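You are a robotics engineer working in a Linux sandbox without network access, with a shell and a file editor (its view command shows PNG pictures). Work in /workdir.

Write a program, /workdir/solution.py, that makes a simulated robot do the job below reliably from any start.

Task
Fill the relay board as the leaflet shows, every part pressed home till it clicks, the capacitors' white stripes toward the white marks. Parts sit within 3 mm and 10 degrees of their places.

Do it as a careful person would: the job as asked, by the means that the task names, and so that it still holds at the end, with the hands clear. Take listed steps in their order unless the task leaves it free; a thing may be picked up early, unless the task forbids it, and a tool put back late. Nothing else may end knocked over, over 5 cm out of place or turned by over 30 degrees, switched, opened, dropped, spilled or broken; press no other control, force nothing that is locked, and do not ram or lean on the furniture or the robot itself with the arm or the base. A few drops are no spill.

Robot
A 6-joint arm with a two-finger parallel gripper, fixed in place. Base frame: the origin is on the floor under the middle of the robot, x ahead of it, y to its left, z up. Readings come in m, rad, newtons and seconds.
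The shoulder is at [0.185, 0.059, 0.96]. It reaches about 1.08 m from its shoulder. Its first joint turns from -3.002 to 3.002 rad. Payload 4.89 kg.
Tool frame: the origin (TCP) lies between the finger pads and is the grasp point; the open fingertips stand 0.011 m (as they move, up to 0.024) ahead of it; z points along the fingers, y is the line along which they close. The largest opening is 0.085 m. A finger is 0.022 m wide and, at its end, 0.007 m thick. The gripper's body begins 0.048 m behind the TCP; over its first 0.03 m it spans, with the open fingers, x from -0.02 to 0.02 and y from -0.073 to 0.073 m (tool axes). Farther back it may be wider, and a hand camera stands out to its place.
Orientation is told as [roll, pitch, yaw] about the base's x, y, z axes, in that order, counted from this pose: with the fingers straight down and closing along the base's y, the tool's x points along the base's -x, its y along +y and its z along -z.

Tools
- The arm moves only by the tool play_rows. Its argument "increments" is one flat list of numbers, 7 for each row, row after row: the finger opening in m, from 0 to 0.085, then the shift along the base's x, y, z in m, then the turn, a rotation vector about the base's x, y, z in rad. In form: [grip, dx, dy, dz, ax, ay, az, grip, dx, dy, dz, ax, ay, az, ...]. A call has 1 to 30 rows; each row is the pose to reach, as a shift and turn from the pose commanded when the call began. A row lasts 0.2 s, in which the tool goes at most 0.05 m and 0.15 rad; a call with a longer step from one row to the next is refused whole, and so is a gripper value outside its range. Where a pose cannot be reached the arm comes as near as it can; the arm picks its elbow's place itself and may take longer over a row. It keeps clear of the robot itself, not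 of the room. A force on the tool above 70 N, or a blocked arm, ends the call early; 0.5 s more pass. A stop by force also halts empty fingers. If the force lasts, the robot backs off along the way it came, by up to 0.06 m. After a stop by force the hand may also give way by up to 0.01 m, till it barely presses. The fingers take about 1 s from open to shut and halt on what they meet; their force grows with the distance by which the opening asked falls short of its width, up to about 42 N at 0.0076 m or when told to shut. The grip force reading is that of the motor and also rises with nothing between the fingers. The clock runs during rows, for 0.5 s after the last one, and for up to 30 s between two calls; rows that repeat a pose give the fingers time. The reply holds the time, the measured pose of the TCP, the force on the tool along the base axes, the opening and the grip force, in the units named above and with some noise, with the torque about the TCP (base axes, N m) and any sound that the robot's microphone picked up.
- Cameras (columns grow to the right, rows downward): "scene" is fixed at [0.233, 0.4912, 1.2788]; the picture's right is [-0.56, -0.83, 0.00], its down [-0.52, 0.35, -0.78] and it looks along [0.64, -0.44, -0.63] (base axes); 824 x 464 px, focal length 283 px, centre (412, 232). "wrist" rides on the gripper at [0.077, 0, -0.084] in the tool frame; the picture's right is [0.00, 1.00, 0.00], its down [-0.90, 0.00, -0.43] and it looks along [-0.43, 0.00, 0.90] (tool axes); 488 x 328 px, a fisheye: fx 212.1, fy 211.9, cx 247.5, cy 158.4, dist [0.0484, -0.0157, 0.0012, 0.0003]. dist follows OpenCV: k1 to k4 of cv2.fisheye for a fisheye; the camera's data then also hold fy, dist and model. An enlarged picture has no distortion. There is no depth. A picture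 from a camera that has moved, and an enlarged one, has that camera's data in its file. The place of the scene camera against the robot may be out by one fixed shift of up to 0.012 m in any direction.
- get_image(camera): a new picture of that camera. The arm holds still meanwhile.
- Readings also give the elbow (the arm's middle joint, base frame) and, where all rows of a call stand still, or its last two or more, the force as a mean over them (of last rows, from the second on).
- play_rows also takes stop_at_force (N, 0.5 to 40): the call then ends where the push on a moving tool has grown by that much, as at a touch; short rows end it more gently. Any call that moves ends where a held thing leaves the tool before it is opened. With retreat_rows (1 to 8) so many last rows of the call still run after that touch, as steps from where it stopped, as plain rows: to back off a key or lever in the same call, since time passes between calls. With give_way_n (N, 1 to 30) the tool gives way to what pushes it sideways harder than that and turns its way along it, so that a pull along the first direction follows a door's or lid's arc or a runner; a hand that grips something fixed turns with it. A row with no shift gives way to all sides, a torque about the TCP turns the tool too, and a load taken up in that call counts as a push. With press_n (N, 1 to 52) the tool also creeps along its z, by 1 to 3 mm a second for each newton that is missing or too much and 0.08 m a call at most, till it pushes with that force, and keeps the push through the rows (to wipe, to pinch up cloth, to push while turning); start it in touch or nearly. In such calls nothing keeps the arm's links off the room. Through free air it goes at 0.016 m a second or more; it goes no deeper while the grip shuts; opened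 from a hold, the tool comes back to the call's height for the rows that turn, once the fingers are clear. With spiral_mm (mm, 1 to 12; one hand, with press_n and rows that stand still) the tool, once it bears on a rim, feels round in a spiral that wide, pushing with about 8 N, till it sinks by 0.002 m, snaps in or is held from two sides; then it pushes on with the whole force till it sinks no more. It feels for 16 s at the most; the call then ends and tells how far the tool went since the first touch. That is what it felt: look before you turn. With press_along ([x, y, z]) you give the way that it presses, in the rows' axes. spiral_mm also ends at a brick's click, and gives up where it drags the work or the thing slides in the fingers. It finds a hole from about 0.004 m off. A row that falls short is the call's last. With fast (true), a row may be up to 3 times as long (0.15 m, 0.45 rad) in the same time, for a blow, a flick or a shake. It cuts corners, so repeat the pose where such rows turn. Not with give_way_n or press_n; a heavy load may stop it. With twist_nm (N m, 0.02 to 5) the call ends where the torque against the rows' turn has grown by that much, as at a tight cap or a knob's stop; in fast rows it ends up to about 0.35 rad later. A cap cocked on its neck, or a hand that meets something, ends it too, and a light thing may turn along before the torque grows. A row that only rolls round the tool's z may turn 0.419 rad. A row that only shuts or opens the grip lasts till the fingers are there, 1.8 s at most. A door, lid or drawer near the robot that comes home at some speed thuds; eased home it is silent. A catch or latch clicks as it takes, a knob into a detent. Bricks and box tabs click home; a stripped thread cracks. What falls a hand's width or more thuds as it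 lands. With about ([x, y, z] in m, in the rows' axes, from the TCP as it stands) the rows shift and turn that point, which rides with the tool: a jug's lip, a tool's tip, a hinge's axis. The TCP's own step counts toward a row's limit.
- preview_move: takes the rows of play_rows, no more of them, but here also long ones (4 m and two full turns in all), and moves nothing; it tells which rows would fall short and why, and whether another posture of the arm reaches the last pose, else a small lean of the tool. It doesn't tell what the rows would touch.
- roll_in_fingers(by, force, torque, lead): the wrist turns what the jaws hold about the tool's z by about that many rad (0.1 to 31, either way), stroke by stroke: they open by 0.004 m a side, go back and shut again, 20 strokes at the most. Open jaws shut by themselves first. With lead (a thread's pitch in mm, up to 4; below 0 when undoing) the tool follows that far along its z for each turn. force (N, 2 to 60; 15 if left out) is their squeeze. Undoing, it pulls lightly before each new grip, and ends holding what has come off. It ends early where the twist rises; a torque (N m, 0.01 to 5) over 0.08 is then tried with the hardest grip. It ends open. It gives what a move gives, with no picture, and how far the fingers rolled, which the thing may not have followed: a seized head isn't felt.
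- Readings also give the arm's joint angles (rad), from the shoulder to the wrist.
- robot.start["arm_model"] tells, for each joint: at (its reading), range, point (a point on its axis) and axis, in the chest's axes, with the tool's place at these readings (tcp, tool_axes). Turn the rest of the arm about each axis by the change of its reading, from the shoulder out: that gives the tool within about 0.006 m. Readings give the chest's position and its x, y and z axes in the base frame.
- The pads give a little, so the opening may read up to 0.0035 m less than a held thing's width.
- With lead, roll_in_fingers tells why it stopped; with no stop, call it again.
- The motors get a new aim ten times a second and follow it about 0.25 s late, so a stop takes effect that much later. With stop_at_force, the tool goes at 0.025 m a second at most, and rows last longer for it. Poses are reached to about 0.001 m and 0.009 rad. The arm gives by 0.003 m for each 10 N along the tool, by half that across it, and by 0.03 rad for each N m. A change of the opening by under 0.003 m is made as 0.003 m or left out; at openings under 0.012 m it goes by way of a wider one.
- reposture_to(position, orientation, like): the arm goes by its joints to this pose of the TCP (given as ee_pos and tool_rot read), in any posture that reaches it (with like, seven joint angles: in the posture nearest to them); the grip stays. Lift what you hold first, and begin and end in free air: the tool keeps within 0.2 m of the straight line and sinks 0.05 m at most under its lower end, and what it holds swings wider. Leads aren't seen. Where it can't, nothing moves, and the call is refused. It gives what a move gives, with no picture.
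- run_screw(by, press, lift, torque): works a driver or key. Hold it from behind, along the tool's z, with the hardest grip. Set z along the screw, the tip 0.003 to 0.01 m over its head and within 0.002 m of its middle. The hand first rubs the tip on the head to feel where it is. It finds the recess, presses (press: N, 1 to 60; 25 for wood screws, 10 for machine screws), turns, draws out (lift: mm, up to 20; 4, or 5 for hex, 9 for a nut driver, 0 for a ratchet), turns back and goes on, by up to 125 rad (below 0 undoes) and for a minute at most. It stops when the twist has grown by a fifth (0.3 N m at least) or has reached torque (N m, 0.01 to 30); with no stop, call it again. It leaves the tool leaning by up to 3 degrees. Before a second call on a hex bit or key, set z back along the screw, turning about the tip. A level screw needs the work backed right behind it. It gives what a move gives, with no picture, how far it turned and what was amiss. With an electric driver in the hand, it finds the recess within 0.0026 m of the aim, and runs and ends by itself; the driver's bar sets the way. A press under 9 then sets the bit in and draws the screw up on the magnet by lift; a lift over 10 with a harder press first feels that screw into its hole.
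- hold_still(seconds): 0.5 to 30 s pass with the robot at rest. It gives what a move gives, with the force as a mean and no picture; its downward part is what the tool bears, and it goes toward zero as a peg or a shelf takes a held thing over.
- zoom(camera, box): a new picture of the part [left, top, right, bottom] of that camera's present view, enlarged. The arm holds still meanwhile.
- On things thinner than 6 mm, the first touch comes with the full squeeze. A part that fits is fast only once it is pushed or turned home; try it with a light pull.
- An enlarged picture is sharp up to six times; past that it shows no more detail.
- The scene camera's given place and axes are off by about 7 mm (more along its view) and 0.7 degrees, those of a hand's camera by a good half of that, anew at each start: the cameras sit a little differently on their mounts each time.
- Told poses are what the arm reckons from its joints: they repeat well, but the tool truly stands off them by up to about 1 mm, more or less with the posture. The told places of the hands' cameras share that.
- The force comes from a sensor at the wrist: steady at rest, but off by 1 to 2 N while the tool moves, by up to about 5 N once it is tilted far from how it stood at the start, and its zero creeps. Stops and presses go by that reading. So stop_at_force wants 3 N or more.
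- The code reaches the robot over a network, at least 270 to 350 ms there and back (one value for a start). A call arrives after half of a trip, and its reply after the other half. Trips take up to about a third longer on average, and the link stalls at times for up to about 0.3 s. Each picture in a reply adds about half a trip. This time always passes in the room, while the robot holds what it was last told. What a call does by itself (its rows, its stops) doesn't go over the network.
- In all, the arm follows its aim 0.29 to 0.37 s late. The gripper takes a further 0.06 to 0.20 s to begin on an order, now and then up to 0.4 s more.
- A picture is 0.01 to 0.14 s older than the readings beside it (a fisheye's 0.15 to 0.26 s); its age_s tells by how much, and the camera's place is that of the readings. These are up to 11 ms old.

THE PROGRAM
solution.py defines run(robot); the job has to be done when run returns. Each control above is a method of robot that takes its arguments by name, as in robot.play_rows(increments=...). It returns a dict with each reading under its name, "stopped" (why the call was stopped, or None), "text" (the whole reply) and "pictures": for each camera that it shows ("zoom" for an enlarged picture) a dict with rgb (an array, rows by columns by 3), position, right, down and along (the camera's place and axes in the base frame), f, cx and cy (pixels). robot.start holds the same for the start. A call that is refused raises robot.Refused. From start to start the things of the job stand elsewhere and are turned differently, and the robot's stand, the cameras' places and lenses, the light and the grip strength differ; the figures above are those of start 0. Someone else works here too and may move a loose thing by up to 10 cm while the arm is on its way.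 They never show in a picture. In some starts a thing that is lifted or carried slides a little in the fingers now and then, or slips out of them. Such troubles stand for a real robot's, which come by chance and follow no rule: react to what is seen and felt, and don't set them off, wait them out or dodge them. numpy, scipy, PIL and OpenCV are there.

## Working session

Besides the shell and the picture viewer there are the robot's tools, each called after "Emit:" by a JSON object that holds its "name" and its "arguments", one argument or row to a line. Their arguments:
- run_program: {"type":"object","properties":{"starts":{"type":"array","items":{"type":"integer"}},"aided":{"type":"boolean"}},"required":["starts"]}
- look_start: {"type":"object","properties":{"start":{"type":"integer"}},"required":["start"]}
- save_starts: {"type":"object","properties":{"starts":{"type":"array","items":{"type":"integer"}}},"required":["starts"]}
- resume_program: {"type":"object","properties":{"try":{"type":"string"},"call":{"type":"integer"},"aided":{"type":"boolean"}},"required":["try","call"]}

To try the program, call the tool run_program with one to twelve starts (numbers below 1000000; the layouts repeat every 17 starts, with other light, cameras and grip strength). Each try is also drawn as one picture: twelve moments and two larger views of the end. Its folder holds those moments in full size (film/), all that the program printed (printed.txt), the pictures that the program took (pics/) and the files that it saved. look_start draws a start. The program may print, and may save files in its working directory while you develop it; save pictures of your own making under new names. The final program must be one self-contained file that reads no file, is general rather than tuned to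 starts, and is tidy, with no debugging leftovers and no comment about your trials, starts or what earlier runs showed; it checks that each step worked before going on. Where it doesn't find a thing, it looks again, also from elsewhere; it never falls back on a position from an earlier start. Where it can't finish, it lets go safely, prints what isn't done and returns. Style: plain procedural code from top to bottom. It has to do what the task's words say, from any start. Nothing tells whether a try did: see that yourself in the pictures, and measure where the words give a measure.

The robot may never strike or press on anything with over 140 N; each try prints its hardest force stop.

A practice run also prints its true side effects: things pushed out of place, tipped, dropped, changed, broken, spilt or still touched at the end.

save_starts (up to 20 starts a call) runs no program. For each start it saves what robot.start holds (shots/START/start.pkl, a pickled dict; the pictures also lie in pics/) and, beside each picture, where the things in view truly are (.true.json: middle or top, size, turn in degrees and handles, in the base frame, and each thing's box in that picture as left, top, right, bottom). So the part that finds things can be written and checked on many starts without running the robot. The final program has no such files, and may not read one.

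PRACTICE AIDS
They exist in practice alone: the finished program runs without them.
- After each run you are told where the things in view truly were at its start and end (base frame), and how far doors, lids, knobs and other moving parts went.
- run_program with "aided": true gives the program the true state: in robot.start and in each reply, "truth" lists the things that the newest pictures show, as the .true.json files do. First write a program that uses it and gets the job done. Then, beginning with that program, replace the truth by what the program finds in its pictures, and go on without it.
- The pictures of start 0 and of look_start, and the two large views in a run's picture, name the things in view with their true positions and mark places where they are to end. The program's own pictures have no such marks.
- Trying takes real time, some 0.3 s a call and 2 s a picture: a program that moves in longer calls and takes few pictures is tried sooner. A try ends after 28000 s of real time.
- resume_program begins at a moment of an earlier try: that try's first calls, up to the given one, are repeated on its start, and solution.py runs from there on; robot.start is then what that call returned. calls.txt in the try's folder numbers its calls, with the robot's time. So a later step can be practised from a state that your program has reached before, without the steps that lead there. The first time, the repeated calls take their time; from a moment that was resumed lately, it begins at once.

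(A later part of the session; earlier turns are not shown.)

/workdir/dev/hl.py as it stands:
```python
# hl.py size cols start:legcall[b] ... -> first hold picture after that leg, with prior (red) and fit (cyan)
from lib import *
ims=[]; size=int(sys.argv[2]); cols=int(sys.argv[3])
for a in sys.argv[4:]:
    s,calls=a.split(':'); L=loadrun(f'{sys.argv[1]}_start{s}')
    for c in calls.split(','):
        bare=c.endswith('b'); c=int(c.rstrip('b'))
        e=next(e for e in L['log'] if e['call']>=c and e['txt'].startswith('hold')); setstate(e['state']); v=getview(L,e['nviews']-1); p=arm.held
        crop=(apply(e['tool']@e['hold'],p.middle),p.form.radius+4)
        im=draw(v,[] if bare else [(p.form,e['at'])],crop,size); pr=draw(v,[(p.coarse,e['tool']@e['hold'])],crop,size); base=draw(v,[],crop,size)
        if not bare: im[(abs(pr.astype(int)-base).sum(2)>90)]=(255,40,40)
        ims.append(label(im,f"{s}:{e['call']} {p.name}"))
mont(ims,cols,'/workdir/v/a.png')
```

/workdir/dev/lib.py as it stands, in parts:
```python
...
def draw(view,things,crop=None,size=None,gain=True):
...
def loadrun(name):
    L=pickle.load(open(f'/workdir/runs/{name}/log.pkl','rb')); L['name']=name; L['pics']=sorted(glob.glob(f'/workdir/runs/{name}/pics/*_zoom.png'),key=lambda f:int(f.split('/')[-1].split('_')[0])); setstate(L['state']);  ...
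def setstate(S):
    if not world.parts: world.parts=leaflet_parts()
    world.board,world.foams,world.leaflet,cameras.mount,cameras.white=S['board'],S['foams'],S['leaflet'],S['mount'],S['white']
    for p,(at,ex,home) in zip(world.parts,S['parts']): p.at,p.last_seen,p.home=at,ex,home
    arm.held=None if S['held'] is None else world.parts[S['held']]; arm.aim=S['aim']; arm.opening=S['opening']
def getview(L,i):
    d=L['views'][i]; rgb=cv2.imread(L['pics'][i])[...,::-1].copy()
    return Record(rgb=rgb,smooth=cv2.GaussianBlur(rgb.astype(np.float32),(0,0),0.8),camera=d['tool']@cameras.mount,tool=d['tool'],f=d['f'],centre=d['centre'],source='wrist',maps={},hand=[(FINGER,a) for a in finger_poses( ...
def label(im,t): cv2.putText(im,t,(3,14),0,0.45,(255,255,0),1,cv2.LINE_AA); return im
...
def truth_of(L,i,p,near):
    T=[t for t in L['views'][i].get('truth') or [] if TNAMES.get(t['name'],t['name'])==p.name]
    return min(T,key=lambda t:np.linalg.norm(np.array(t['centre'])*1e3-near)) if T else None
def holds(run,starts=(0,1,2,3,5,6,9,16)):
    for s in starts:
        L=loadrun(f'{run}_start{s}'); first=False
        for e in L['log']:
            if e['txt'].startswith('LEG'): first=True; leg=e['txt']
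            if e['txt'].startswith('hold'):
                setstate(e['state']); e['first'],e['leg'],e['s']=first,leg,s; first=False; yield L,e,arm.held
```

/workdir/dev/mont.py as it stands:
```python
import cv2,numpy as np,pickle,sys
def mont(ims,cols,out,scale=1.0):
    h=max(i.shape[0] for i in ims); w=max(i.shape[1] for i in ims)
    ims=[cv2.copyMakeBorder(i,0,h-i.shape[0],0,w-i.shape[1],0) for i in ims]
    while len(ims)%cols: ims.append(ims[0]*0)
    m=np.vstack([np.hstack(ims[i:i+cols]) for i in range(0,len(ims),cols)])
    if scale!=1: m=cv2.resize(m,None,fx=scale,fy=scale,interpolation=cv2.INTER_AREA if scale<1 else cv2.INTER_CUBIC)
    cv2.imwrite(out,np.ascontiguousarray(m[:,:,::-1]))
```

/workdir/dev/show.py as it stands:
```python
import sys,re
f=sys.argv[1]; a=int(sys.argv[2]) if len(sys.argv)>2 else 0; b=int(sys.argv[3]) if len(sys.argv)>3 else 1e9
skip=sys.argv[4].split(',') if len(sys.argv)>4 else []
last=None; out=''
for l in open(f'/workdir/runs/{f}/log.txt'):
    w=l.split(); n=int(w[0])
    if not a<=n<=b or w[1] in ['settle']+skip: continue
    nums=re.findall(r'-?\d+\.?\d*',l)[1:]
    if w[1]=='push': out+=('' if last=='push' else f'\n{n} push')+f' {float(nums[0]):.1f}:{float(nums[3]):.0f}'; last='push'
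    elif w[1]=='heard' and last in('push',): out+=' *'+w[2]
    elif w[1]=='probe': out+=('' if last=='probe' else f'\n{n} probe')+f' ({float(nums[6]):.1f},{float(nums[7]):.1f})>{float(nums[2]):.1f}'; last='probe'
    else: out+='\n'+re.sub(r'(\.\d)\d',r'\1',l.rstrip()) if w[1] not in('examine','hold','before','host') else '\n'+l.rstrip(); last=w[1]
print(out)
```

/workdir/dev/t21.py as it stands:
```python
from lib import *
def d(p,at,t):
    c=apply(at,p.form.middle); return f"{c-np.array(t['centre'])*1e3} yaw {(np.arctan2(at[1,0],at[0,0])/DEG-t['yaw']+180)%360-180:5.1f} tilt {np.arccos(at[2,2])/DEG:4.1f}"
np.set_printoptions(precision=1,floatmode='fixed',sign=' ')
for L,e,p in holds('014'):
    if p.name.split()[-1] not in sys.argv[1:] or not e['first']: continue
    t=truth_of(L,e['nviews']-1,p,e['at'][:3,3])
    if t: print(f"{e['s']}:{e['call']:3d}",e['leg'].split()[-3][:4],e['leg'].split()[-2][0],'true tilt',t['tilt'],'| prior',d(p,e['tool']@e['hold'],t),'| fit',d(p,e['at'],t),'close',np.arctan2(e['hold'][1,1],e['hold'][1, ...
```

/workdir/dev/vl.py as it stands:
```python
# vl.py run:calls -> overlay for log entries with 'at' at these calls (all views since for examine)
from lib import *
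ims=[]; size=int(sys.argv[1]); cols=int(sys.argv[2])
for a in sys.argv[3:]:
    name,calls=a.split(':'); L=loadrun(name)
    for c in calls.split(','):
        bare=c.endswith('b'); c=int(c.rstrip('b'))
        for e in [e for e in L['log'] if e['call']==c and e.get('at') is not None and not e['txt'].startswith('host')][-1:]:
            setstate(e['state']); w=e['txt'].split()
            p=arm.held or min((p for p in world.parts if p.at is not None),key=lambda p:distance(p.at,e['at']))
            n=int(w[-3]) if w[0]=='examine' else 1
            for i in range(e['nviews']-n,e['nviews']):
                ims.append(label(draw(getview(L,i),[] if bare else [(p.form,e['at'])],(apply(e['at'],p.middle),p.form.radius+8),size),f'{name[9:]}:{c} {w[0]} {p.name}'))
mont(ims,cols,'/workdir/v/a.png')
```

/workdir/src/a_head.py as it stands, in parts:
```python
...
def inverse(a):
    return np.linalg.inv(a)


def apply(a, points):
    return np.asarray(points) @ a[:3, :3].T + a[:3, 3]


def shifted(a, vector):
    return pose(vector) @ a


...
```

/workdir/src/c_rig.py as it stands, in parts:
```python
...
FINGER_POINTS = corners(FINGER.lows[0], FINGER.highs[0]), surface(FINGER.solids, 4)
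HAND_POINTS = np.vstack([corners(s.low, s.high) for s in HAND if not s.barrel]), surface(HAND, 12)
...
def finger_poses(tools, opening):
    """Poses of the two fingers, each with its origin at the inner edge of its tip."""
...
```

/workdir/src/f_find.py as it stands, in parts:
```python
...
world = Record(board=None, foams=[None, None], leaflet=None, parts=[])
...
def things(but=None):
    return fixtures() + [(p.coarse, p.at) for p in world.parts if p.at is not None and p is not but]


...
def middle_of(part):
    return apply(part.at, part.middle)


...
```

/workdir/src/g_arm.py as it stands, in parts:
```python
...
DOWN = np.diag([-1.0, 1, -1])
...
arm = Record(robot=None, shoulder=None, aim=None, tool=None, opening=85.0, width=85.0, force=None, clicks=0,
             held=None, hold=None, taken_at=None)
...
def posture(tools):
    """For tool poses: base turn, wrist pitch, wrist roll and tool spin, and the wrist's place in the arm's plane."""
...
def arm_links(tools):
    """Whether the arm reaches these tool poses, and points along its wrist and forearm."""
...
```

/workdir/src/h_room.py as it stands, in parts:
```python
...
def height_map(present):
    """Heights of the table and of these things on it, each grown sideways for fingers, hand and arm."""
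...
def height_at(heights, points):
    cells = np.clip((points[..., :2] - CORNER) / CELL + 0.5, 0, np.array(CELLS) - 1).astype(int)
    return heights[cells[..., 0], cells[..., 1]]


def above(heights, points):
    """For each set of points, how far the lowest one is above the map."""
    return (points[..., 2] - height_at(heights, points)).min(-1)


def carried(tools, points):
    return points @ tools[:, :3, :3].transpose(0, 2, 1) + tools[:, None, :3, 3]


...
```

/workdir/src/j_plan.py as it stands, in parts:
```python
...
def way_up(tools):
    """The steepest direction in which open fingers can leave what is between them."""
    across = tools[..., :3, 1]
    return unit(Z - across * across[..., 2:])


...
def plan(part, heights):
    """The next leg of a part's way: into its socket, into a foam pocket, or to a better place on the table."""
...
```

```bash
cd /workdir; export OMP_NUM_THREADS=1 OPENBLAS_NUM_THREADS=1; python3 dev/t21.py sink | cut -c1-75; python3 dev/t21.py relay | awk '$3=="T" || $6>1' | cut -c1-150; python3 dev/ins.py 014 sink | head -1;  python3 dev/show.py 014_start1 95 116 x | cut -c1-150; python3 dev/show.py 014_start2 122 148 host | sed 's/hold \[.*\] \[/hold [/'| cut -c1-150; python3 dev/t21.py fuse | awk '$3=="T" || $6>1' | cut -c1-150;
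```

```text
0:282 50.0 F true tilt 0 | prior [ 0.2 -0.1 -0.4] yaw 179.9 tilt  0.2 | fit
1:344 55.0 F true tilt 0 | prior [-0.0  0.2 -0.2] yaw -179.7 tilt  0.2 | fi
2:332 55.0 F true tilt 180 | prior [-0.8 -0.1  0.4] yaw -179.9 tilt  0.1 | 
2:357 55.0 F true tilt 180 | prior [-0.8 -0.4  0.1] yaw 180.0 tilt  0.1 | f
2:388 55.0 F true tilt 180 | prior [-0.4 -6.3  1.1] yaw 179.9 tilt  0.1 | f
3:251 50.0 F true tilt 179 | prior [ 0.7 -0.2  0.6] yaw  -0.7 tilt  0.3 | f
3:300 50.0 F true tilt 179 | prior [ 0.4 -0.6  1.1] yaw  -0.0 tilt  0.2 | f
3:353 50.0 F true tilt 180 | prior [ 0.9 -0.3  0.1] yaw  -0.1 tilt  0.2 | f
5:220 50.0 F true tilt 180 | prior [-0.3  0.5  0.9] yaw   0.1 tilt  0.1 | f
5:250 40.0 T true tilt 1 | prior [-0.3  0.2  0.2] yaw   0.1 tilt  0.2 | fit
6:321 50.0 F true tilt 0 | prior [ 0.4 -0.3  0.5] yaw 179.8 tilt  0.2 | fit
9:269 55.0 F true tilt 179 | prior [-0.4  0.7  0.8] yaw 179.9 tilt  0.2 | f
9:318 55.0 F true tilt 180 | prior [ 0.3  1.3  0.2] yaw -179.8 tilt  0.5 | 
9:368 55.0 F true tilt 180 | prior [-0.5  1.1  0.9] yaw 180.0 tilt  0.3 | f
16:330 50.0 F true tilt 180 | prior [-0.3  0.1  1.2] yaw  -0.2 tilt  0.1 | 
16:398 50.0 F true tilt 0 | prior [-0.2 -1.6  2.1] yaw  -0.0 tilt  0.2 | fi
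0: 43 50.0 F true tilt 0 | prior [ 0.3  0.4 -0.1] yaw  -0.2 tilt  0.1 | fit [ 0.1  0.3 -0.0] yaw  -0.2 tilt  0.6 close 90.0
0: 76 50.0 F true tilt 0 | prior [ 0.2  0.3 -0.4] yaw  -0.2 tilt  0.2 | fit [ 0.0  0.3 -0.4] yaw  -0.2 tilt  0.3 close 90.0
0: 92 50.0 F true tilt 0 | prior [-0.2  0.7 -0.1] yaw  -0.1 tilt  0.5 | fit [-0.4  0.7 -0.2] yaw  -0.1 tilt  0.5 close 90.0
1: 45 50.0 F true tilt 0 | prior [-0.4 -0.1  0.0] yaw   0.0 tilt  0.3 | fit [-0.2 -0.3 -0.0] yaw   0.0 tilt  0.5 close 90.0
1: 74 50.0 F true tilt 0 | prior [-0.3  0.5 -1.1] yaw  -0.0 tilt  0.0 | fit [-0.2  0.3 -1.1] yaw  -0.0 tilt  0.5 close 90.0
1: 89 50.0 F true tilt 1 | prior [ 0.3  0.7  0.2] yaw  -0.1 tilt  0.2 | fit [ 0.4  0.6 -0.0] yaw  -0.1 tilt  0.2 close 90.0
1:106 50.0 T true tilt 1 | prior [ 0.1  0.5 -0.1] yaw   0.1 tilt  0.6 | fit [-0.1  1.6 -1.6] yaw   0.2 tilt  6.2 close -90.0
1:157 50.0 T true tilt 0 | prior [ 0.0  0.0  0.2] yaw   0.1 tilt  0.1 | fit [-0.1  1.1 -1.0] yaw   0.1 tilt  5.3 close -90.0
1:209 50.0 T true tilt 0 | prior [-0.3 -0.4 -0.9] yaw  -0.1 tilt  0.3 | fit [-0.5  0.8 -1.7] yaw  -0.1 tilt  5.7 close -90.0
2: 43 50.0 F true tilt 0 | prior [-0.0 -0.8  0.6] yaw   0.1 tilt  0.1 | fit [-0.0 -1.0  0.8] yaw   0.1 tilt  0.8 close 90.0
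2: 65 55.0 F true tilt 0 | prior [-0.2 -0.0  0.5] yaw   0.1 tilt  0.2 | fit [-0.2 -0.2  0.4] yaw   0.1 tilt  0.5 close 90.0
2: 95 50.0 F true tilt 1 | prior [-0.2 -0.2  0.5] yaw   0.1 tilt  0.4 | fit [-0.2 -0.1  0.5] yaw   0.1 tilt  0.1 close 90.0
3: 59 50.0 F true tilt 1 | prior [ 0.5  0.3  0.1] yaw   0.1 tilt  0.2 | fit [ 0.5  0.2  0.2] yaw   0.1 tilt  1.0 close 90.0
3: 76 50.0 F true tilt 1 | prior [ 0.2 -0.3 -0.4] yaw   0.2 tilt  0.2 | fit [ 0.2 -0.2 -0.4] yaw   0.2 tilt  0.8 close 90.0
5: 47 55.0 F true tilt 1 | prior [-0.1  0.8  0.4] yaw   0.3 tilt  0.4 | fit [ 0.1  0.7  0.2] yaw   0.3 tilt  1.3 close 90.0
5: 62 50.0 F true tilt 0 | prior [ 0.6 -0.1  0.7] yaw   0.0 tilt  0.2 | fit [ 0.6  0.0  0.7] yaw   0.0 tilt  0.7 close 90.0
5: 92 50.0 F true tilt 0 | prior [ 0.1 -0.0  0.6] yaw   0.2 tilt  0.3 | fit [ 0.2  0.0  0.6] yaw   0.2 tilt  1.0 close 90.0
6: 45 45.0 F true tilt 0 | prior [ 0.2  0.8  0.3] yaw  -0.1 tilt  0.1 | fit [-0.1  1.0  0.4] yaw  -0.1 tilt  0.9 close 90.0
6: 61 55.0 F true tilt 0 | prior [ 0.5 -0.4 -0.4] yaw   0.1 tilt  0.1 | fit [ 0.4 -0.2 -0.4] yaw   0.1 tilt  0.7 close 90.0
6: 94 50.0 F true tilt 1 | prior [-0.2 -0.3  0.4] yaw   0.2 tilt  0.2 | fit [-0.4 -0.0  0.4] yaw   0.1 tilt  1.0 close 90.0
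9: 44 55.0 F true tilt 0 | prior [-0.6  0.8 -0.0] yaw  -0.0 tilt  0.5 | fit [-0.8  1.2  0.0] yaw  -0.0 tilt  0.7 close 90.0
9: 60 45.0 F true tilt 0 | prior [-0.2  2.5 -1.1] yaw   1.0 tilt  0.5 | fit [-0.4  2.2 -1.2] yaw   0.9 tilt  1.2 close 90.0
9: 93 50.0 F true tilt 1 | prior [-0.6  1.8 -0.2] yaw   0.1 tilt  0.2 | fit [-0.8  1.9 -0.3] yaw   0.1 tilt  0.8 close 90.0
16: 57 50.0 F true tilt 0 | prior [-0.5  1.0  1.2] yaw   0.0 tilt  0.3 | fit [-0.7  0.8  1.3] yaw   0.0 tilt  0.9 close 90.0
16: 87 50.0 F true tilt 0 | prior [-0.1  0.2  0.7] yaw  -0.0 tilt  0.3 | fit [-0.3  0.2  0.7] yaw  -0.0 tilt  0.8 close 90.0
16:106 50.0 T true tilt 0 | prior [-0.4  1.2  0.7] yaw  -0.0 tilt  0.3 | fit [-0.3  0.1 -0.0] yaw  -0.0 tilt  6.9 close -90.0
16:124 50.0 T true tilt 0 | prior [ 0.2  1.2  1.5] yaw   0.1 tilt  0.1 | fit [ 0.4 -0.1  0.5] yaw   0.1 tilt  6.2 close -90.0
16:142 50.0 T true tilt 0 | prior [-0.2  1.1  1.3] yaw  -0.2 tilt  0.1 | fit [-0.1 -0.2  0.4] yaw  -0.2 tilt  6.1 close -90.0
## sink: 5/17 first try; hard 0

99 examine orange relay 2 1.34 0.20
99 LEG orange relay socket 50.0 True 12.0
101 before grip 1.12 [0.15 -0.13 0.07 0.06 0.10 0.01]
103 gripped 27.9 28.1 [0.9 -0.2 0.1] [2.1 0.7 -2.4 0.2 0.4 0.0]
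106 hold [1.19 1.02 1.12] [0.20 -0.19 -1.39 0.01 -5.62 -0.01]
107 host 0.56 [0.42 -0.20 -0.27 1.47 -0.28 -0.17]
108 pushed [0.1 -0.1 0.0] [-1.5 2.2 12.2] 0
109 pushed hard [-0.0 -0.0 -0.5] [-2.7 1.7 2.9] 0
112 hold [1.16 1.04 1.04] [0.03 -0.00 1.01 0.02 -0.41 0.00]
113 host 0.59 [0.48 0.04 -0.24 1.08 0.20 -1.17]
114 pushed [-0.2 -0.1 -0.0] [-2.0 -0.5 -4.6] 0
115 pushed hard [-0.0 -0.0 -0.1] [-4.1 0.9 3.6] 0

125 examine yellow fuse 2 1.47 0.66
125 LEG yellow fuse socket 50.0 True 12.0
127 before grip 1.66 [0.07 -0.19 -0.07 -0.04 0.03 0.01]
129 gripped 29.0 29.1 [0.3 0.1 0.4] [2.1 0.0 -1.9 -0.1 -0.3 -0.0]
131 hold [0.04 -0.14 -0.35 -0.01 -0.70 0.00]
133 pushed [0.0 -0.0 3.7] [-1.4 -3.2 1.4] 0
134 pushed hard [0.3 -0.6 -3.9] [-7.8 -2.9 24.3] 0
137 hold [-4.61 0.07 8.03 0.02 14.67 0.00]
139 pushed [-0.2 -0.9 10.9] [-1.3 -2.0 0.5] 0
142 hold [0.51 -0.03 -0.14 -0.00 -11.14 0.00]
144 pushed [0.6 0.5 10.7] [-1.3 -3.6 1.5] 0
147 hold [0.73 -0.06 0.18 0.01 -3.81 0.00]
148 TROUBLE yellow fuse as it sits in the fingers there is no room to set it in
0:154 50.0 F true tilt 4 | prior [ 0.4 -2.5  0.0] yaw  -0.1 tilt  0.3 | fit [ 0.1 -0.2  1.7] yaw  -0.1 tilt  4.6 close 90.0
0:206 50.0 F true tilt 4 | prior [ 0.1 -0.9 -0.0] yaw  -0.2 tilt  0.2 | fit [-0.1 -0.3  1.2] yaw  -0.2 tilt  5.0 close 90.0
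1:274 45.0 T true tilt 1 | prior [ 0.3  0.5 -0.9] yaw  -0.1 tilt  0.1 | fit [-0.1  0.5 -0.7] yaw  -0.1 tilt  0.7 close -90.0
2:131 50.0 T true tilt 0 | prior [-0.7 -1.0 -0.2] yaw   0.1 tilt  0.3 | fit [-0.6 -1.0 -0.6] yaw   0.1 tilt  0.5 close -90.0
2:242 45.0 T true tilt 4 | prior [-0.4  0.3 -0.0] yaw  -1.3 tilt  0.1 | fit [-0.7  0.4 -0.3] yaw  -1.3 tilt  1.7 close -90.0
2:261 55.0 F true tilt 29 | prior [ 0.3  3.6 -4.0] yaw -10.1 tilt  0.3 | fit [ 0.1  1.5 -2.8] yaw -10.0 tilt 27.1 close 90.0
5:142 55.0 F true tilt 2 | prior [-0.1 -0.3  1.4] yaw  -1.1 tilt  0.5 | fit [-0.1  0.3  1.8] yaw  -1.1 tilt  0.7 close 90.0
5:157 45.0 T true tilt 0 | prior [-0.1  0.7  0.3] yaw   0.2 tilt  0.2 | fit [-0.1  0.7  0.3] yaw   0.2 tilt  0.5 close -90.0
6:230 45.0 T true tilt 2 | prior [ 0.4 -1.0  0.7] yaw   0.2 tilt  0.2 | fit [ 0.5  0.2  0.4] yaw   0.2 tilt  2.9 close -90.0
```

```bash
cd /workdir; export OMP_NUM_THREADS=1 OPENBLAS_NUM_THREADS=1; python3 - <<'E'
import glob,re
for d in sorted(glob.glob('runs/014_start*')):
    leg=None; touched=''
    for l in open(d+'/log.txt'):
        w=l.split()
        if w[1]=='LEG': leg=' '.join(w[2:]); touched=''
        if w[1]=='touched': touched=l.strip()
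        if w[1]=='gripped':
            t=[float(x) for x in re.findall(r'-?\d+\.?\d*',re.findall(r'\[(.*?)\]',l)[1])]
            bad=abs(float(w[3])-float(w[2]))>1.2
            if max(map(abs,t[:3]))>1.2 or bad or touched: print(d[14:],leg,'|',l.strip()[:75],'|',touched[4:])
        if 'came down' in l: print(d[14:],leg,'| DOWN',touched)
E
```

```text
0 blue relay socket 50.00 False 12.00 | 73 gripped 27.90 27.90 [0.97 1.30 1.79] [-1.92 0.10 -2.77 0.16 0.25 -0.05] | 
0 blue relay socket 50.00 False 12.00 | 89 gripped 27.90 27.90 [1.93 -3.64 -0.33] [-1.57 0.40 -2.78 -0.11 0.36 -0.0 | 
0 orange relay table 90.00 True 6.00 | 104 gripped 27.90 27.90 [1.16 -0.36 0.85] [-0.12 0.07 -3.42 -0.07 0.25 -0.0 | 
0 yellow fuse table 85.00 False 12.00 | 137 gripped 29.00 29.20 [0.58 -0.01 0.46] [-0.33 -0.36 -3.57 -0.04 -0.21 -0 | 
0 green fuse table 94.09 True 20.00 | 168 gripped 32.90 21.60 [0.17 0.55 2.49] [-1.22 -0.04 -3.88 -0.11 -0.13 0.0 | 
0 green fuse table 90.00 False 12.00 | 180 gripped 32.90 21.60 [0.09 0.05 2.12] [-0.78 -0.57 -3.31 -0.22 -0.07 0.1 | 
0 green fuse table 90.00 False 12.00 | 193 gripped 32.90 20.80 [-0.41 0.09 3.12] [-1.43 -0.13 -3.77 0.07 0.03 -0.1 | 
0 red fuse socket 50.00 False 12.00 | 203 gripped 29.00 29.20 [-0.18 -1.11 1.46] [-1.67 -0.59 -2.61 -0.10 0.12 -0 | 
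0 blue fuse table 90.00 False 12.00 | 220 gripped 29.00 29.20 [0.36 -0.22 1.06] [0.41 0.20 -2.61 0.03 -0.23 0.03] | 
0 fuse cover socket 0.00 False 12.00 | 247 gripped 40.90 41.20 [0.42 -1.10 0.80] [-0.03 0.09 -2.23 0.38 -0.19 -0.2 | 
0 heat sink table 90.00 True 6.00 | 268 gripped 25.00 24.80 [0.39 -0.73 0.73] [-0.53 0.31 -2.21 0.07 0.14 -0.24 | 
0 timer pocket 55.00 False 12.00 | 447 gripped 50.00 50.00 [0.77 0.62 2.79] [-0.96 0.64 -2.39 -0.10 -0.33 0.27 | 
0 2-way plug table 90.00 False 12.00 | 584 gripped 26.40 26.90 [0.18 -1.41 0.58] [-1.28 -0.62 -0.54 0.22 -0.15 0.0 | 
0 2-way plug socket 45.00 True 12.00 | DOWN 595 touched 13.79 [0.70 -3.80 0.40]
0 2-way plug socket 45.00 True 12.00 | DOWN 603 touched 14.44 [0.60 -3.50 1.20]
0 2-way plug socket 45.00 True 12.00 | DOWN 611 touched 13.80 [1.10 -3.90 1.50]
0 4-way plug socket 45.00 True 12.00 | DOWN 656 touched 15.64 [0.50 0.40 2.70]
0 4-way plug socket 45.00 True 12.00 | DOWN 664 touched 15.11 [0.50 0.50 3.10]
0 4-way plug socket 45.00 True 12.00 | DOWN 672 touched 14.99 [1.20 0.20 2.80]
1 blue relay table 90.00 True 12.00 | 57 gripped 27.90 28.10 [0.49 -1.03 1.08] [-0.10 0.47 -3.18 -0.00 -0.09 -0.0 | 
1 blue relay socket 50.00 False 12.00 | 71 gripped 27.90 28.10 [0.35 0.51 -0.50] [-2.13 0.04 -2.88 -0.22 0.30 -0.07 | 
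1 blue relay socket 50.00 False 12.00 | 86 gripped 27.90 28.10 [0.78 0.65 -0.02] [-2.10 -0.42 -2.52 0.22 0.45 0.03] | 
1 orange relay socket 50.00 True 12.00 | 103 gripped 27.90 28.10 [0.92 -0.20 0.16] [2.17 0.74 -2.44 0.22 0.43 0.02] | 
1 green fuse socket 45.00 True 12.00 | 271 gripped 29.00 29.30 [0.02 -2.46 1.02] [1.71 -0.15 -2.34 0.08 -0.23 -0.2 | 
1 blue fuse socket 50.00 False 12.00 | 304 gripped 29.00 29.30 [-0.14 -0.10 0.11] [-2.04 0.12 -0.77 0.03 0.03 -0.0 | 
1 heat sink socket 55.00 False 12.00 | 342 gripped 25.00 24.70 [0.07 -0.47 -0.02] [-0.27 0.22 -1.22 -0.10 0.01 0.1 | 
16 blue relay table 90.00 True 12.00 | 69 gripped 27.90 28.10 [-0.36 0.00 0.28] [0.56 0.33 -2.87 0.23 0.01 0.03] | 
16 blue relay socket 50.00 True 12.00 | 103 gripped 27.90 28.10 [0.13 -1.36 -0.22] [0.93 -0.34 -1.72 0.09 -0.08 -0. | 
16 yellow fuse socket 50.00 False 12.00 | 172 gripped 29.00 29.30 [1.40 0.33 1.03] [-2.44 -0.33 -2.07 -0.18 0.05 0.45 | 
2 blue relay socket 55.00 False 12.00 | 62 gripped 27.90 28.10 [-0.15 -1.24 1.88] [-0.65 0.29 -2.50 0.30 0.05 -0.12 | 
2 blue relay table 90.00 True 12.00 | 77 gripped 27.90 28.10 [0.21 0.16 0.99] [-0.67 -0.34 -3.18 -0.18 0.25 0.13] | 
2 blue relay socket 50.00 False 12.00 | 92 gripped 27.90 28.10 [-0.60 -1.85 1.17] [-2.15 -0.14 -1.99 0.30 0.45 0.09 | 
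2 orange relay socket 55.00 False 12.00 | 109 gripped 27.90 28.10 [0.22 0.18 0.85] [-1.16 -0.19 -3.00 0.16 0.36 0.05] | 
2 yellow fuse socket 50.00 True 12.00 | 129 gripped 29.00 29.10 [0.39 0.10 0.44] [2.17 0.03 -1.90 -0.10 -0.37 -0.01 | 
2 green fuse socket 50.00 False 12.00 | 193 gripped 29.00 29.10 [0.53 0.50 0.93] [-1.56 0.33 -1.25 0.05 0.23 0.04] | 
2 red fuse table 85.00 False 12.00 | 209 gripped 29.00 29.10 [0.01 -0.20 1.02] [0.73 -0.72 -2.77 -0.26 0.71 0.11 | 
2 blue fuse socket 45.00 True 12.00 | 238 gripped 29.00 29.10 [-1.20 -3.61 1.06] [1.75 -0.34 -1.57 0.16 -0.03 0.0 | 
2 fuse cover socket 0.00 False 12.00 | 313 gripped 40.90 41.30 [-0.18 0.02 0.76] [-0.07 0.72 -2.55 0.12 -0.02 -0.0 | 
2 heat sink socket 55.00 False 12.00 | 329 gripped 25.00 24.80 [0.33 0.09 1.79] [-1.52 0.15 -1.61 0.06 -0.19 -0.42 | 
3 blue relay socket 50.00 False 12.00 | 73 gripped 27.90 27.90 [2.45 -2.70 3.64] [-1.23 0.91 -2.52 0.02 -0.01 -0.37 | 
3 orange relay socket 50.00 False 12.00 | 119 gripped 27.90 27.90 [3.93 -2.80 2.62] [-1.84 0.21 -2.58 0.17 0.04 -0.13 | 
3 yellow fuse socket 50.00 False 12.00 | 136 gripped 29.00 29.20 [3.83 -3.00 2.51] [-1.97 0.26 -1.87 0.13 0.44 -0.31 | 
3 green fuse table 90.00 True 12.00 | 152 gripped 29.00 29.20 [0.07 -0.50 -0.08] [-0.25 -0.57 -2.56 -0.01 0.36 -0 | 
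3 red fuse table 90.00 False 12.00 | 183 gripped 29.00 29.20 [0.08 -0.15 0.40] [-0.09 -0.53 -2.05 0.15 -0.14 0.0 | 
3 blue fuse socket 50.00 False 12.00 | 213 gripped 29.00 29.20 [3.12 -2.05 1.64] [-1.64 0.45 -2.03 0.04 0.06 0.26] | 
3 fuse cover socket 0.00 False 12.00 | 228 gripped 40.90 41.10 [-0.72 -0.58 2.08] [-0.58 -0.82 -2.25 -0.05 0.32 0. | 
5 blue relay socket 50.00 False 12.00 | 59 gripped 27.90 28.10 [-1.93 -0.48 0.51] [-2.62 0.52 -2.45 0.14 -0.22 -0.0 | 
5 blue relay table 90.00 False 12.00 | 76 gripped 42.80 42.80 [-0.18 -0.05 1.48] [-0.00 0.97 -3.91 -0.01 -0.05 -0. | 
5 blue relay socket 50.00 False 12.00 | 89 gripped 27.90 28.10 [1.27 0.72 0.79] [-1.95 -0.72 -3.32 0.11 -0.23 0.09] | 
5 green fuse socket 55.00 False 12.00 | 139 gripped 29.00 29.20 [0.21 0.68 0.07] [-1.08 -0.38 -1.98 -0.03 0.12 0.18 | 
5 red fuse socket 45.00 True 12.00 | 154 gripped 29.00 29.20 [-2.30 -0.26 2.40] [1.14 -0.16 -1.62 -0.03 0.29 -0. | 
5 fuse cover socket 0.00 False 12.00 | 186 gripped 40.90 41.20 [0.40 0.52 0.39] [0.40 -0.29 -1.93 -0.46 -0.14 0.21 | 
5 heat sink table 90.00 False 12.00 | 204 gripped 25.00 24.80 [0.02 0.59 0.74] [0.49 -0.61 -1.88 -0.54 -0.20 0.12 | 
5 3-way plug socket 30.00 True 12.00 | 494 gripped 24.66 25.30 [-1.02 0.72 -0.36] [2.15 -0.67 -2.11 0.09 0.58 0.14 | 
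5 4-way plug socket 55.00 True 12.00 | 511 gripped 32.28 32.40 [0.46 0.42 0.96] [0.17 0.52 -2.76 0.29 0.33 0.15] | 
5 4-way plug socket 55.00 True 12.00 | 528 gripped 32.28 32.40 [0.01 0.76 0.64] [0.27 1.02 -2.62 0.11 0.14 0.11] | 
6 blue relay socket 55.00 False 12.00 | 58 gripped 27.90 28.10 [0.87 -0.13 0.15] [-1.31 0.06 -2.48 0.21 -0.23 -0.19 | 
6 blue relay table 90.00 True 12.00 | 76 gripped 27.90 28.10 [0.44 0.56 0.66] [-0.38 0.25 -3.09 -0.26 0.32 0.07] | 
6 orange relay table 95.00 True 12.00 | 107 gripped 27.90 28.10 [0.36 0.35 0.42] [0.11 -0.13 -1.91 0.04 -0.49 -0.22 | 
6 yellow fuse table 90.00 False 12.00 | 162 gripped 32.90 21.30 [0.43 -0.12 3.24] [-1.72 0.08 -3.61 0.02 0.30 0.03] | 
6 yellow fuse table 90.00 False 12.00 | 172 gripped 32.90 21.30 [0.17 0.26 1.57] [-1.41 0.15 -3.90 -0.07 -0.04 -0.0 | 
6 yellow fuse table 90.00 False 12.00 | 182 gripped 32.90 21.70 [0.17 0.14 1.52] [-1.07 -0.13 -3.49 -0.05 0.18 -0.0 | 
6 green fuse table 90.00 False 12.00 | 193 gripped 32.90 21.30 [-0.18 0.09 3.06] [-0.59 0.18 -4.65 -0.15 0.06 -0.0 | 
6 green fuse table 90.00 False 12.00 | 204 gripped 32.90 21.30 [0.49 0.01 3.26] [-0.54 0.28 -4.66 -0.11 -0.24 -0.1 | 
6 green fuse table 90.00 False 12.00 | 215 gripped 32.90 21.30 [-0.37 0.38 3.16] [-0.51 0.28 -4.77 -0.11 0.12 -0.2 | 
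6 red fuse socket 45.00 True 12.00 | 227 gripped 29.00 29.30 [0.31 1.23 1.69] [1.71 0.47 -2.88 0.13 0.14 -0.10] | 
6 blue fuse table 90.00 True 12.00 | 245 gripped 29.00 29.30 [0.53 1.06 1.12] [0.04 0.10 -2.73 0.04 -0.28 0.08] | 
6 fuse cover table 30.00 True 26.00 | DOWN 273 touched 12.29 [1.00 0.80 3.00]
6 fuse cover table 30.00 True 26.00 | DOWN 283 touched 11.55 [0.40 0.70 1.90]
6 fuse cover table 30.00 True 26.00 | DOWN 293 touched 14.69 [0.60 0.40 2.20]
9 blue relay socket 45.00 False 12.00 | 57 gripped 27.90 27.90 [-0.59 2.14 0.95] [-1.89 -0.25 -2.22 0.34 0.14 -0.05 | 
9 blue relay table 90.00 False 12.00 | 75 gripped 27.90 27.90 [-0.24 0.14 0.53] [-0.02 0.40 -2.21 0.06 0.32 0.19] | 
9 orange relay table 90.00 False 12.00 | 106 gripped 42.80 42.80 [0.00 -0.20 2.13] [-0.46 -0.26 -3.18 0.17 -0.17 0.3 | 
9 green fuse table 90.00 False 12.00 | 168 gripped 32.90 21.60 [0.20 0.19 -0.06] [-0.46 0.25 -2.82 0.41 -0.04 -0.0 | 
9 green fuse table 90.00 False 12.00 | 179 gripped 32.90 21.60 [-0.06 0.52 0.39] [1.32 -0.14 -3.05 0.41 0.08 0.18] | 
9 red fuse socket 50.00 False 12.00 | 191 gripped 29.00 29.30 [-0.43 0.95 1.26] [-2.00 -0.34 -2.18 0.20 -0.07 -0. | 
9 blue fuse socket 50.00 False 12.00 | 208 gripped 29.00 29.30 [-0.89 1.46 1.16] [-2.53 0.17 -2.62 -0.17 0.13 0.07 | 
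9 fuse cover socket 45.00 False 12.00 | 248 gripped 40.90 41.20 [0.69 1.40 -0.63] [2.35 -0.08 -1.98 0.09 0.50 -0.16 | 
```

```bash
cd /workdir; export OMP_NUM_THREADS=1 OPENBLAS_NUM_THREADS=1
cat > dev/t23.py <<'E'
from lib import *
def why(T,op,h):
    r,links=arm_links(T); f=finger_poses(T,op); P=carried(T,HAND_POINTS[1]); cl=P[...,2]-height_at(h[1],P)
    return dict(reach=r[0],ang=posture(T)[0][0],out=float(posture(T)[1][0].round()),up=float(posture(T)[2][0].round()),links=(links[0,:,2]-height_at(h[2],links[0])).round(),fing=np.minimum(*(above(h[0],carried(a,FINGER_POINTS[1])) for a in f))[0].round(1),hand=cl.min().round(1),pt=HAND_POINTS[1][cl.argmin()].round())
def leg_at(name,call):
    L=loadrun(name); e=[e for e in L['log'] if e['call']<=call and e['txt'].startswith('LEG')][-1]; setstate(e['state']); nm=' '.join(e['txt'].split()[1:-4])
    p=next(p for p in world.parts if p.name==nm and not p.home and (nm!='orange relay' or p.socket[0,3]>0)); h=height_map(things(but=p)); return L,p,h,plan(p,h)
if __name__=='__main__':
  for name,call in (('014_start0',537),('014_start5',101),('014_start0',595),('014_start0',656),('014_start6',273)):
    L,p,h,leg=leg_at(name,call); T=p.at@leg.grip; b=inverse(world.board); print(name,p.name,leg.kind,apply(b,middle_of(p)),'ahead',(b@T)[:3,2],'cam',(b@T)[:3,0])
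    for up in (0,14,45,60): print('  ',up,why(shifted(T,up*way_up(T))[None],leg.opening,h))
E
python3 dev/t23.py 2>&1 | sed 's/np.float64//g; s/array//g; s/np.//g'; tail -c 1500 runs/014_start6/log.txt > /dev/null; grep -n "short" runs/014_start6/log.txt
```

```text
014_start0 red knob socket [269.95 325.82   8.33] ahead [-0.19  0.18 -0.97] cam [-0.7   0.66  0.26]
   0 {'reach': True_, 'ang': ([-0.47, -0.08,  0.25, -1.87]), 'out': 807.0, 'up': 34.0, 'links': ([238., 238., 254., 246., 257.]), 'fing': (2.6), 'hand': (52.9), 'pt': ([-20., -71., -48.])}
   14 {'reach': True_, 'ang': ([-0.47, -0.08,  0.25, -1.87]), 'out': 807.0, 'up': 48.0, 'links': ([252., 252., 268., 258., 267.]), 'fing': (16.6), 'hand': (66.9), 'pt': ([-20., -71., -48.])}
   45 {'reach': True_, 'ang': ([-0.47, -0.08,  0.25, -1.87]), 'out': 807.0, 'up': 79.0, 'links': ([283., 283., 299., 283., 287.]), 'fing': (47.6), 'hand': (97.9), 'pt': ([-20., -71., -48.])}
   60 {'reach': True_, 'ang': ([-0.47, -0.08,  0.25, -1.87]), 'out': 807.0, 'up': 94.0, 'links': ([298., 298., 314., 295., 296.]), 'fing': (62.6), 'hand': (112.9), 'pt': ([-20., -71., -48.])}
014_start5 orange relay table [-350.46  167.47   11.53] ahead [-0.64 -0.1  -0.76] cam [-0.76 -0.12  0.64]
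   0 {'reach': True_, 'ang': ([ 0.14,  0.01,  0.7 , -1.55]), 'out': 811.0, 'up': -5.0, 'links': ([175., 154., 154., 166., 212.]), 'fing': (4.7), 'hand': (11.5), 'pt': ([-54., -17., -77.])}
   14 {'reach': True_, 'ang': ([ 0.14,  0.01,  0.7 , -1.55]), 'out': 811.0, 'up': 9.0, 'links': ([189., 168., 168., 178., 223.]), 'fing': (18.7), 'hand': (25.5), 'pt': ([-54., -17., -77.])}
   45 {'reach': False_, 'ang': ([ 0.14,  0.01,  0.7 , -1.55]), 'out': 811.0, 'up': 40.0, 'links': ([220., 199., 199., 205., 245.]), 'fing': (49.7), 'hand': (56.5), 'pt': ([-54., -17., -77.])}
   60 {'reach': False_, 'ang': ([ 0.14,  0.01,  0.7 , -1.55]), 'out': 811.0, 'up': 55.0, 'links': ([235., 214., 214., 217., 255.]), 'fing': (64.7), 'hand': (71.5), 'pt': ([-54., -17., -77.])}
014_start0 2-way plug socket [220.32 140.4    7.28] ahead [-0.62  0.35 -0.71] cam [-0.61  0.35  0.71]
   0 {'reach': True_, 'ang': ([-0.69,  0.17,  0.77, -1.33]), 'out': 618.0, 'up': -6.0, 'links': ([196., 196., 215., 276., 338.]), 'fing': (2.1), 'hand': (24.0), 'pt': ([-54.,  -6., -77.])}
   14 {'reach': True_, 'ang': ([-0.69,  0.17,  0.77, -1.33]), 'out': 618.0, 'up': 8.0, 'links': ([210., 210., 229., 289., 349.]), 'fing': (16.1), 'hand': (38.0), 'pt': ([-54.,  -6., -77.])}
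   45 {'reach': True_, 'ang': ([-0.69,  0.17,  0.77, -1.33]), 'out': 618.0, 'up': 39.0, 'links': ([241., 241., 260., 316., 373.]), 'fing': (47.1), 'hand': (69.0), 'pt': ([-54.,  -6., -77.])}
   60 {'reach': True_, 'ang': ([-0.69,  0.17,  0.77, -1.33]), 'out': 618.0, 'up': 54.0, 'links': ([256., 256., 275., 329., 384.]), 'fing': (62.1), 'hand': (84.0), 'pt': ([-54.,  -6., -77.])}
014_start0 4-way plug socket [299.84 139.92   7.17] ahead [ 0.61  0.35 -0.71] cam [0.61 0.35 0.71]
   0 {'reach': True_, 'ang': ([-0.38, -0.67, -0.45,  2.63]), 'out': 554.0, 'up': -85.0, 'links': ([ 71., 118., 118., 212., 288.]), 'fing': (2.7), 'hand': (23.8), 'pt': ([-54.,   6., -77.])}
   14 {'reach': True_, 'ang': ([-0.38, -0.67, -0.45,  2.63]), 'out': 554.0, 'up': -71.0, 'links': ([ 85., 132., 132., 225., 300.]), 'fing': (16.7), 'hand': (37.8), 'pt': ([-54.,   6., -77.])}
   45 {'reach': True_, 'ang': ([-0.38, -0.67, -0.45,  2.63]), 'out': 554.0, 'up': -40.0, 'links': ([116., 163., 163., 253., 326.]), 'fing': (47.7), 'hand': (68.8), 'pt': ([-54.,   6., -77.])}
   60 {'reach': True_, 'ang': ([-0.38, -0.67, -0.45,  2.63]), 'out': 554.0, 'up': -25.0, 'links': ([131., 178., 178., 267., 338.]), 'fing': (62.7), 'hand': (83.8), 'pt': ([-54.,   6., -77.])}
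014_start6 fuse cover table [-284.42  317.66   18.43] ahead [ 0.07  0.49 -0.87] cam [-0.12 -0.86 -0.5 ]
   0 {'reach': True_, 'ang': ([ 0.36, -0.47, -0.24, -0.44]), 'out': 781.0, 'up': -11.0, 'links': ([190., 209., 192., 177., 216.]), 'fing': (24.3), 'hand': (60.7), 'pt': ([102.,  15., -77.])}
   14 {'reach': True_, 'ang': ([ 0.36, -0.47, -0.24, -0.44]), 'out': 781.0, 'up': 3.0, 'links': ([204., 223., 206., 190., 227.]), 'fing': (38.3), 'hand': (74.7), 'pt': ([102.,  15., -77.])}
   45 {'reach': True_, 'ang': ([ 0.36, -0.47, -0.24, -0.44]), 'out': 781.0, 'up': 34.0, 'links': ([235., 254., 237., 217., 251.]), 'fing': (69.3), 'hand': (105.7), 'pt': ([102.,  15., -77.])}
   60 {'reach': True_, 'ang': ([ 0.36, -0.47, -0.24, -0.44]), 'out': 781.0, 'up': 49.0, 'links': ([250., 269., 252., 230., 262.]), 'fing': (84.3), 'hand': (120.7), 'pt': ([102.,  15., -77.])}
155:361 short [20.06 -7.09 -3.59 -0.59 0.00 0.50] [-0.34 -0.57 0.70 -2.36] [0.01, 0.663, 0.0, 2.295, 3.826, 1.663, -3.058]
156:361 TROUBLE capacitor the arm fell short
```

```bash
cd /workdir; export OMP_NUM_THREADS=1 OPENBLAS_NUM_THREADS=1; cat > dev/t24.py <<'E'
from lib import *
ims=[]
for s,flip in ((0,0),(1,0),(6,0),(2,1),(3,1),(9,1),(16,1)):
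    L=loadrun(f'014_start{s}'); h=next(e for e in L['log'] if e['txt'].startswith('LEG heat sink socket')); e=[e for e in L['log'] if e['call']<=h['call'] and e['txt'].startswith('examine heat')][-1]
    setstate(h['state']); p=world.parts[9]; n=int(e['txt'].split()[-3])
    for i in range(e['nviews']-n,e['nviews'])[:2]:
        v=getview(L,i); top=(apply(inverse(p.at),v.camera[:3,3])[2]>15)!=bool(flip)
        ims.append(label(draw(v,[],(middle_of(p),26),260),f'{s} '+('TOP' if top else 'BOTTOM')))
mont(ims,5,'v/a.png')
E
python3 dev/t24.py && echo ok
```

```text
ok
```

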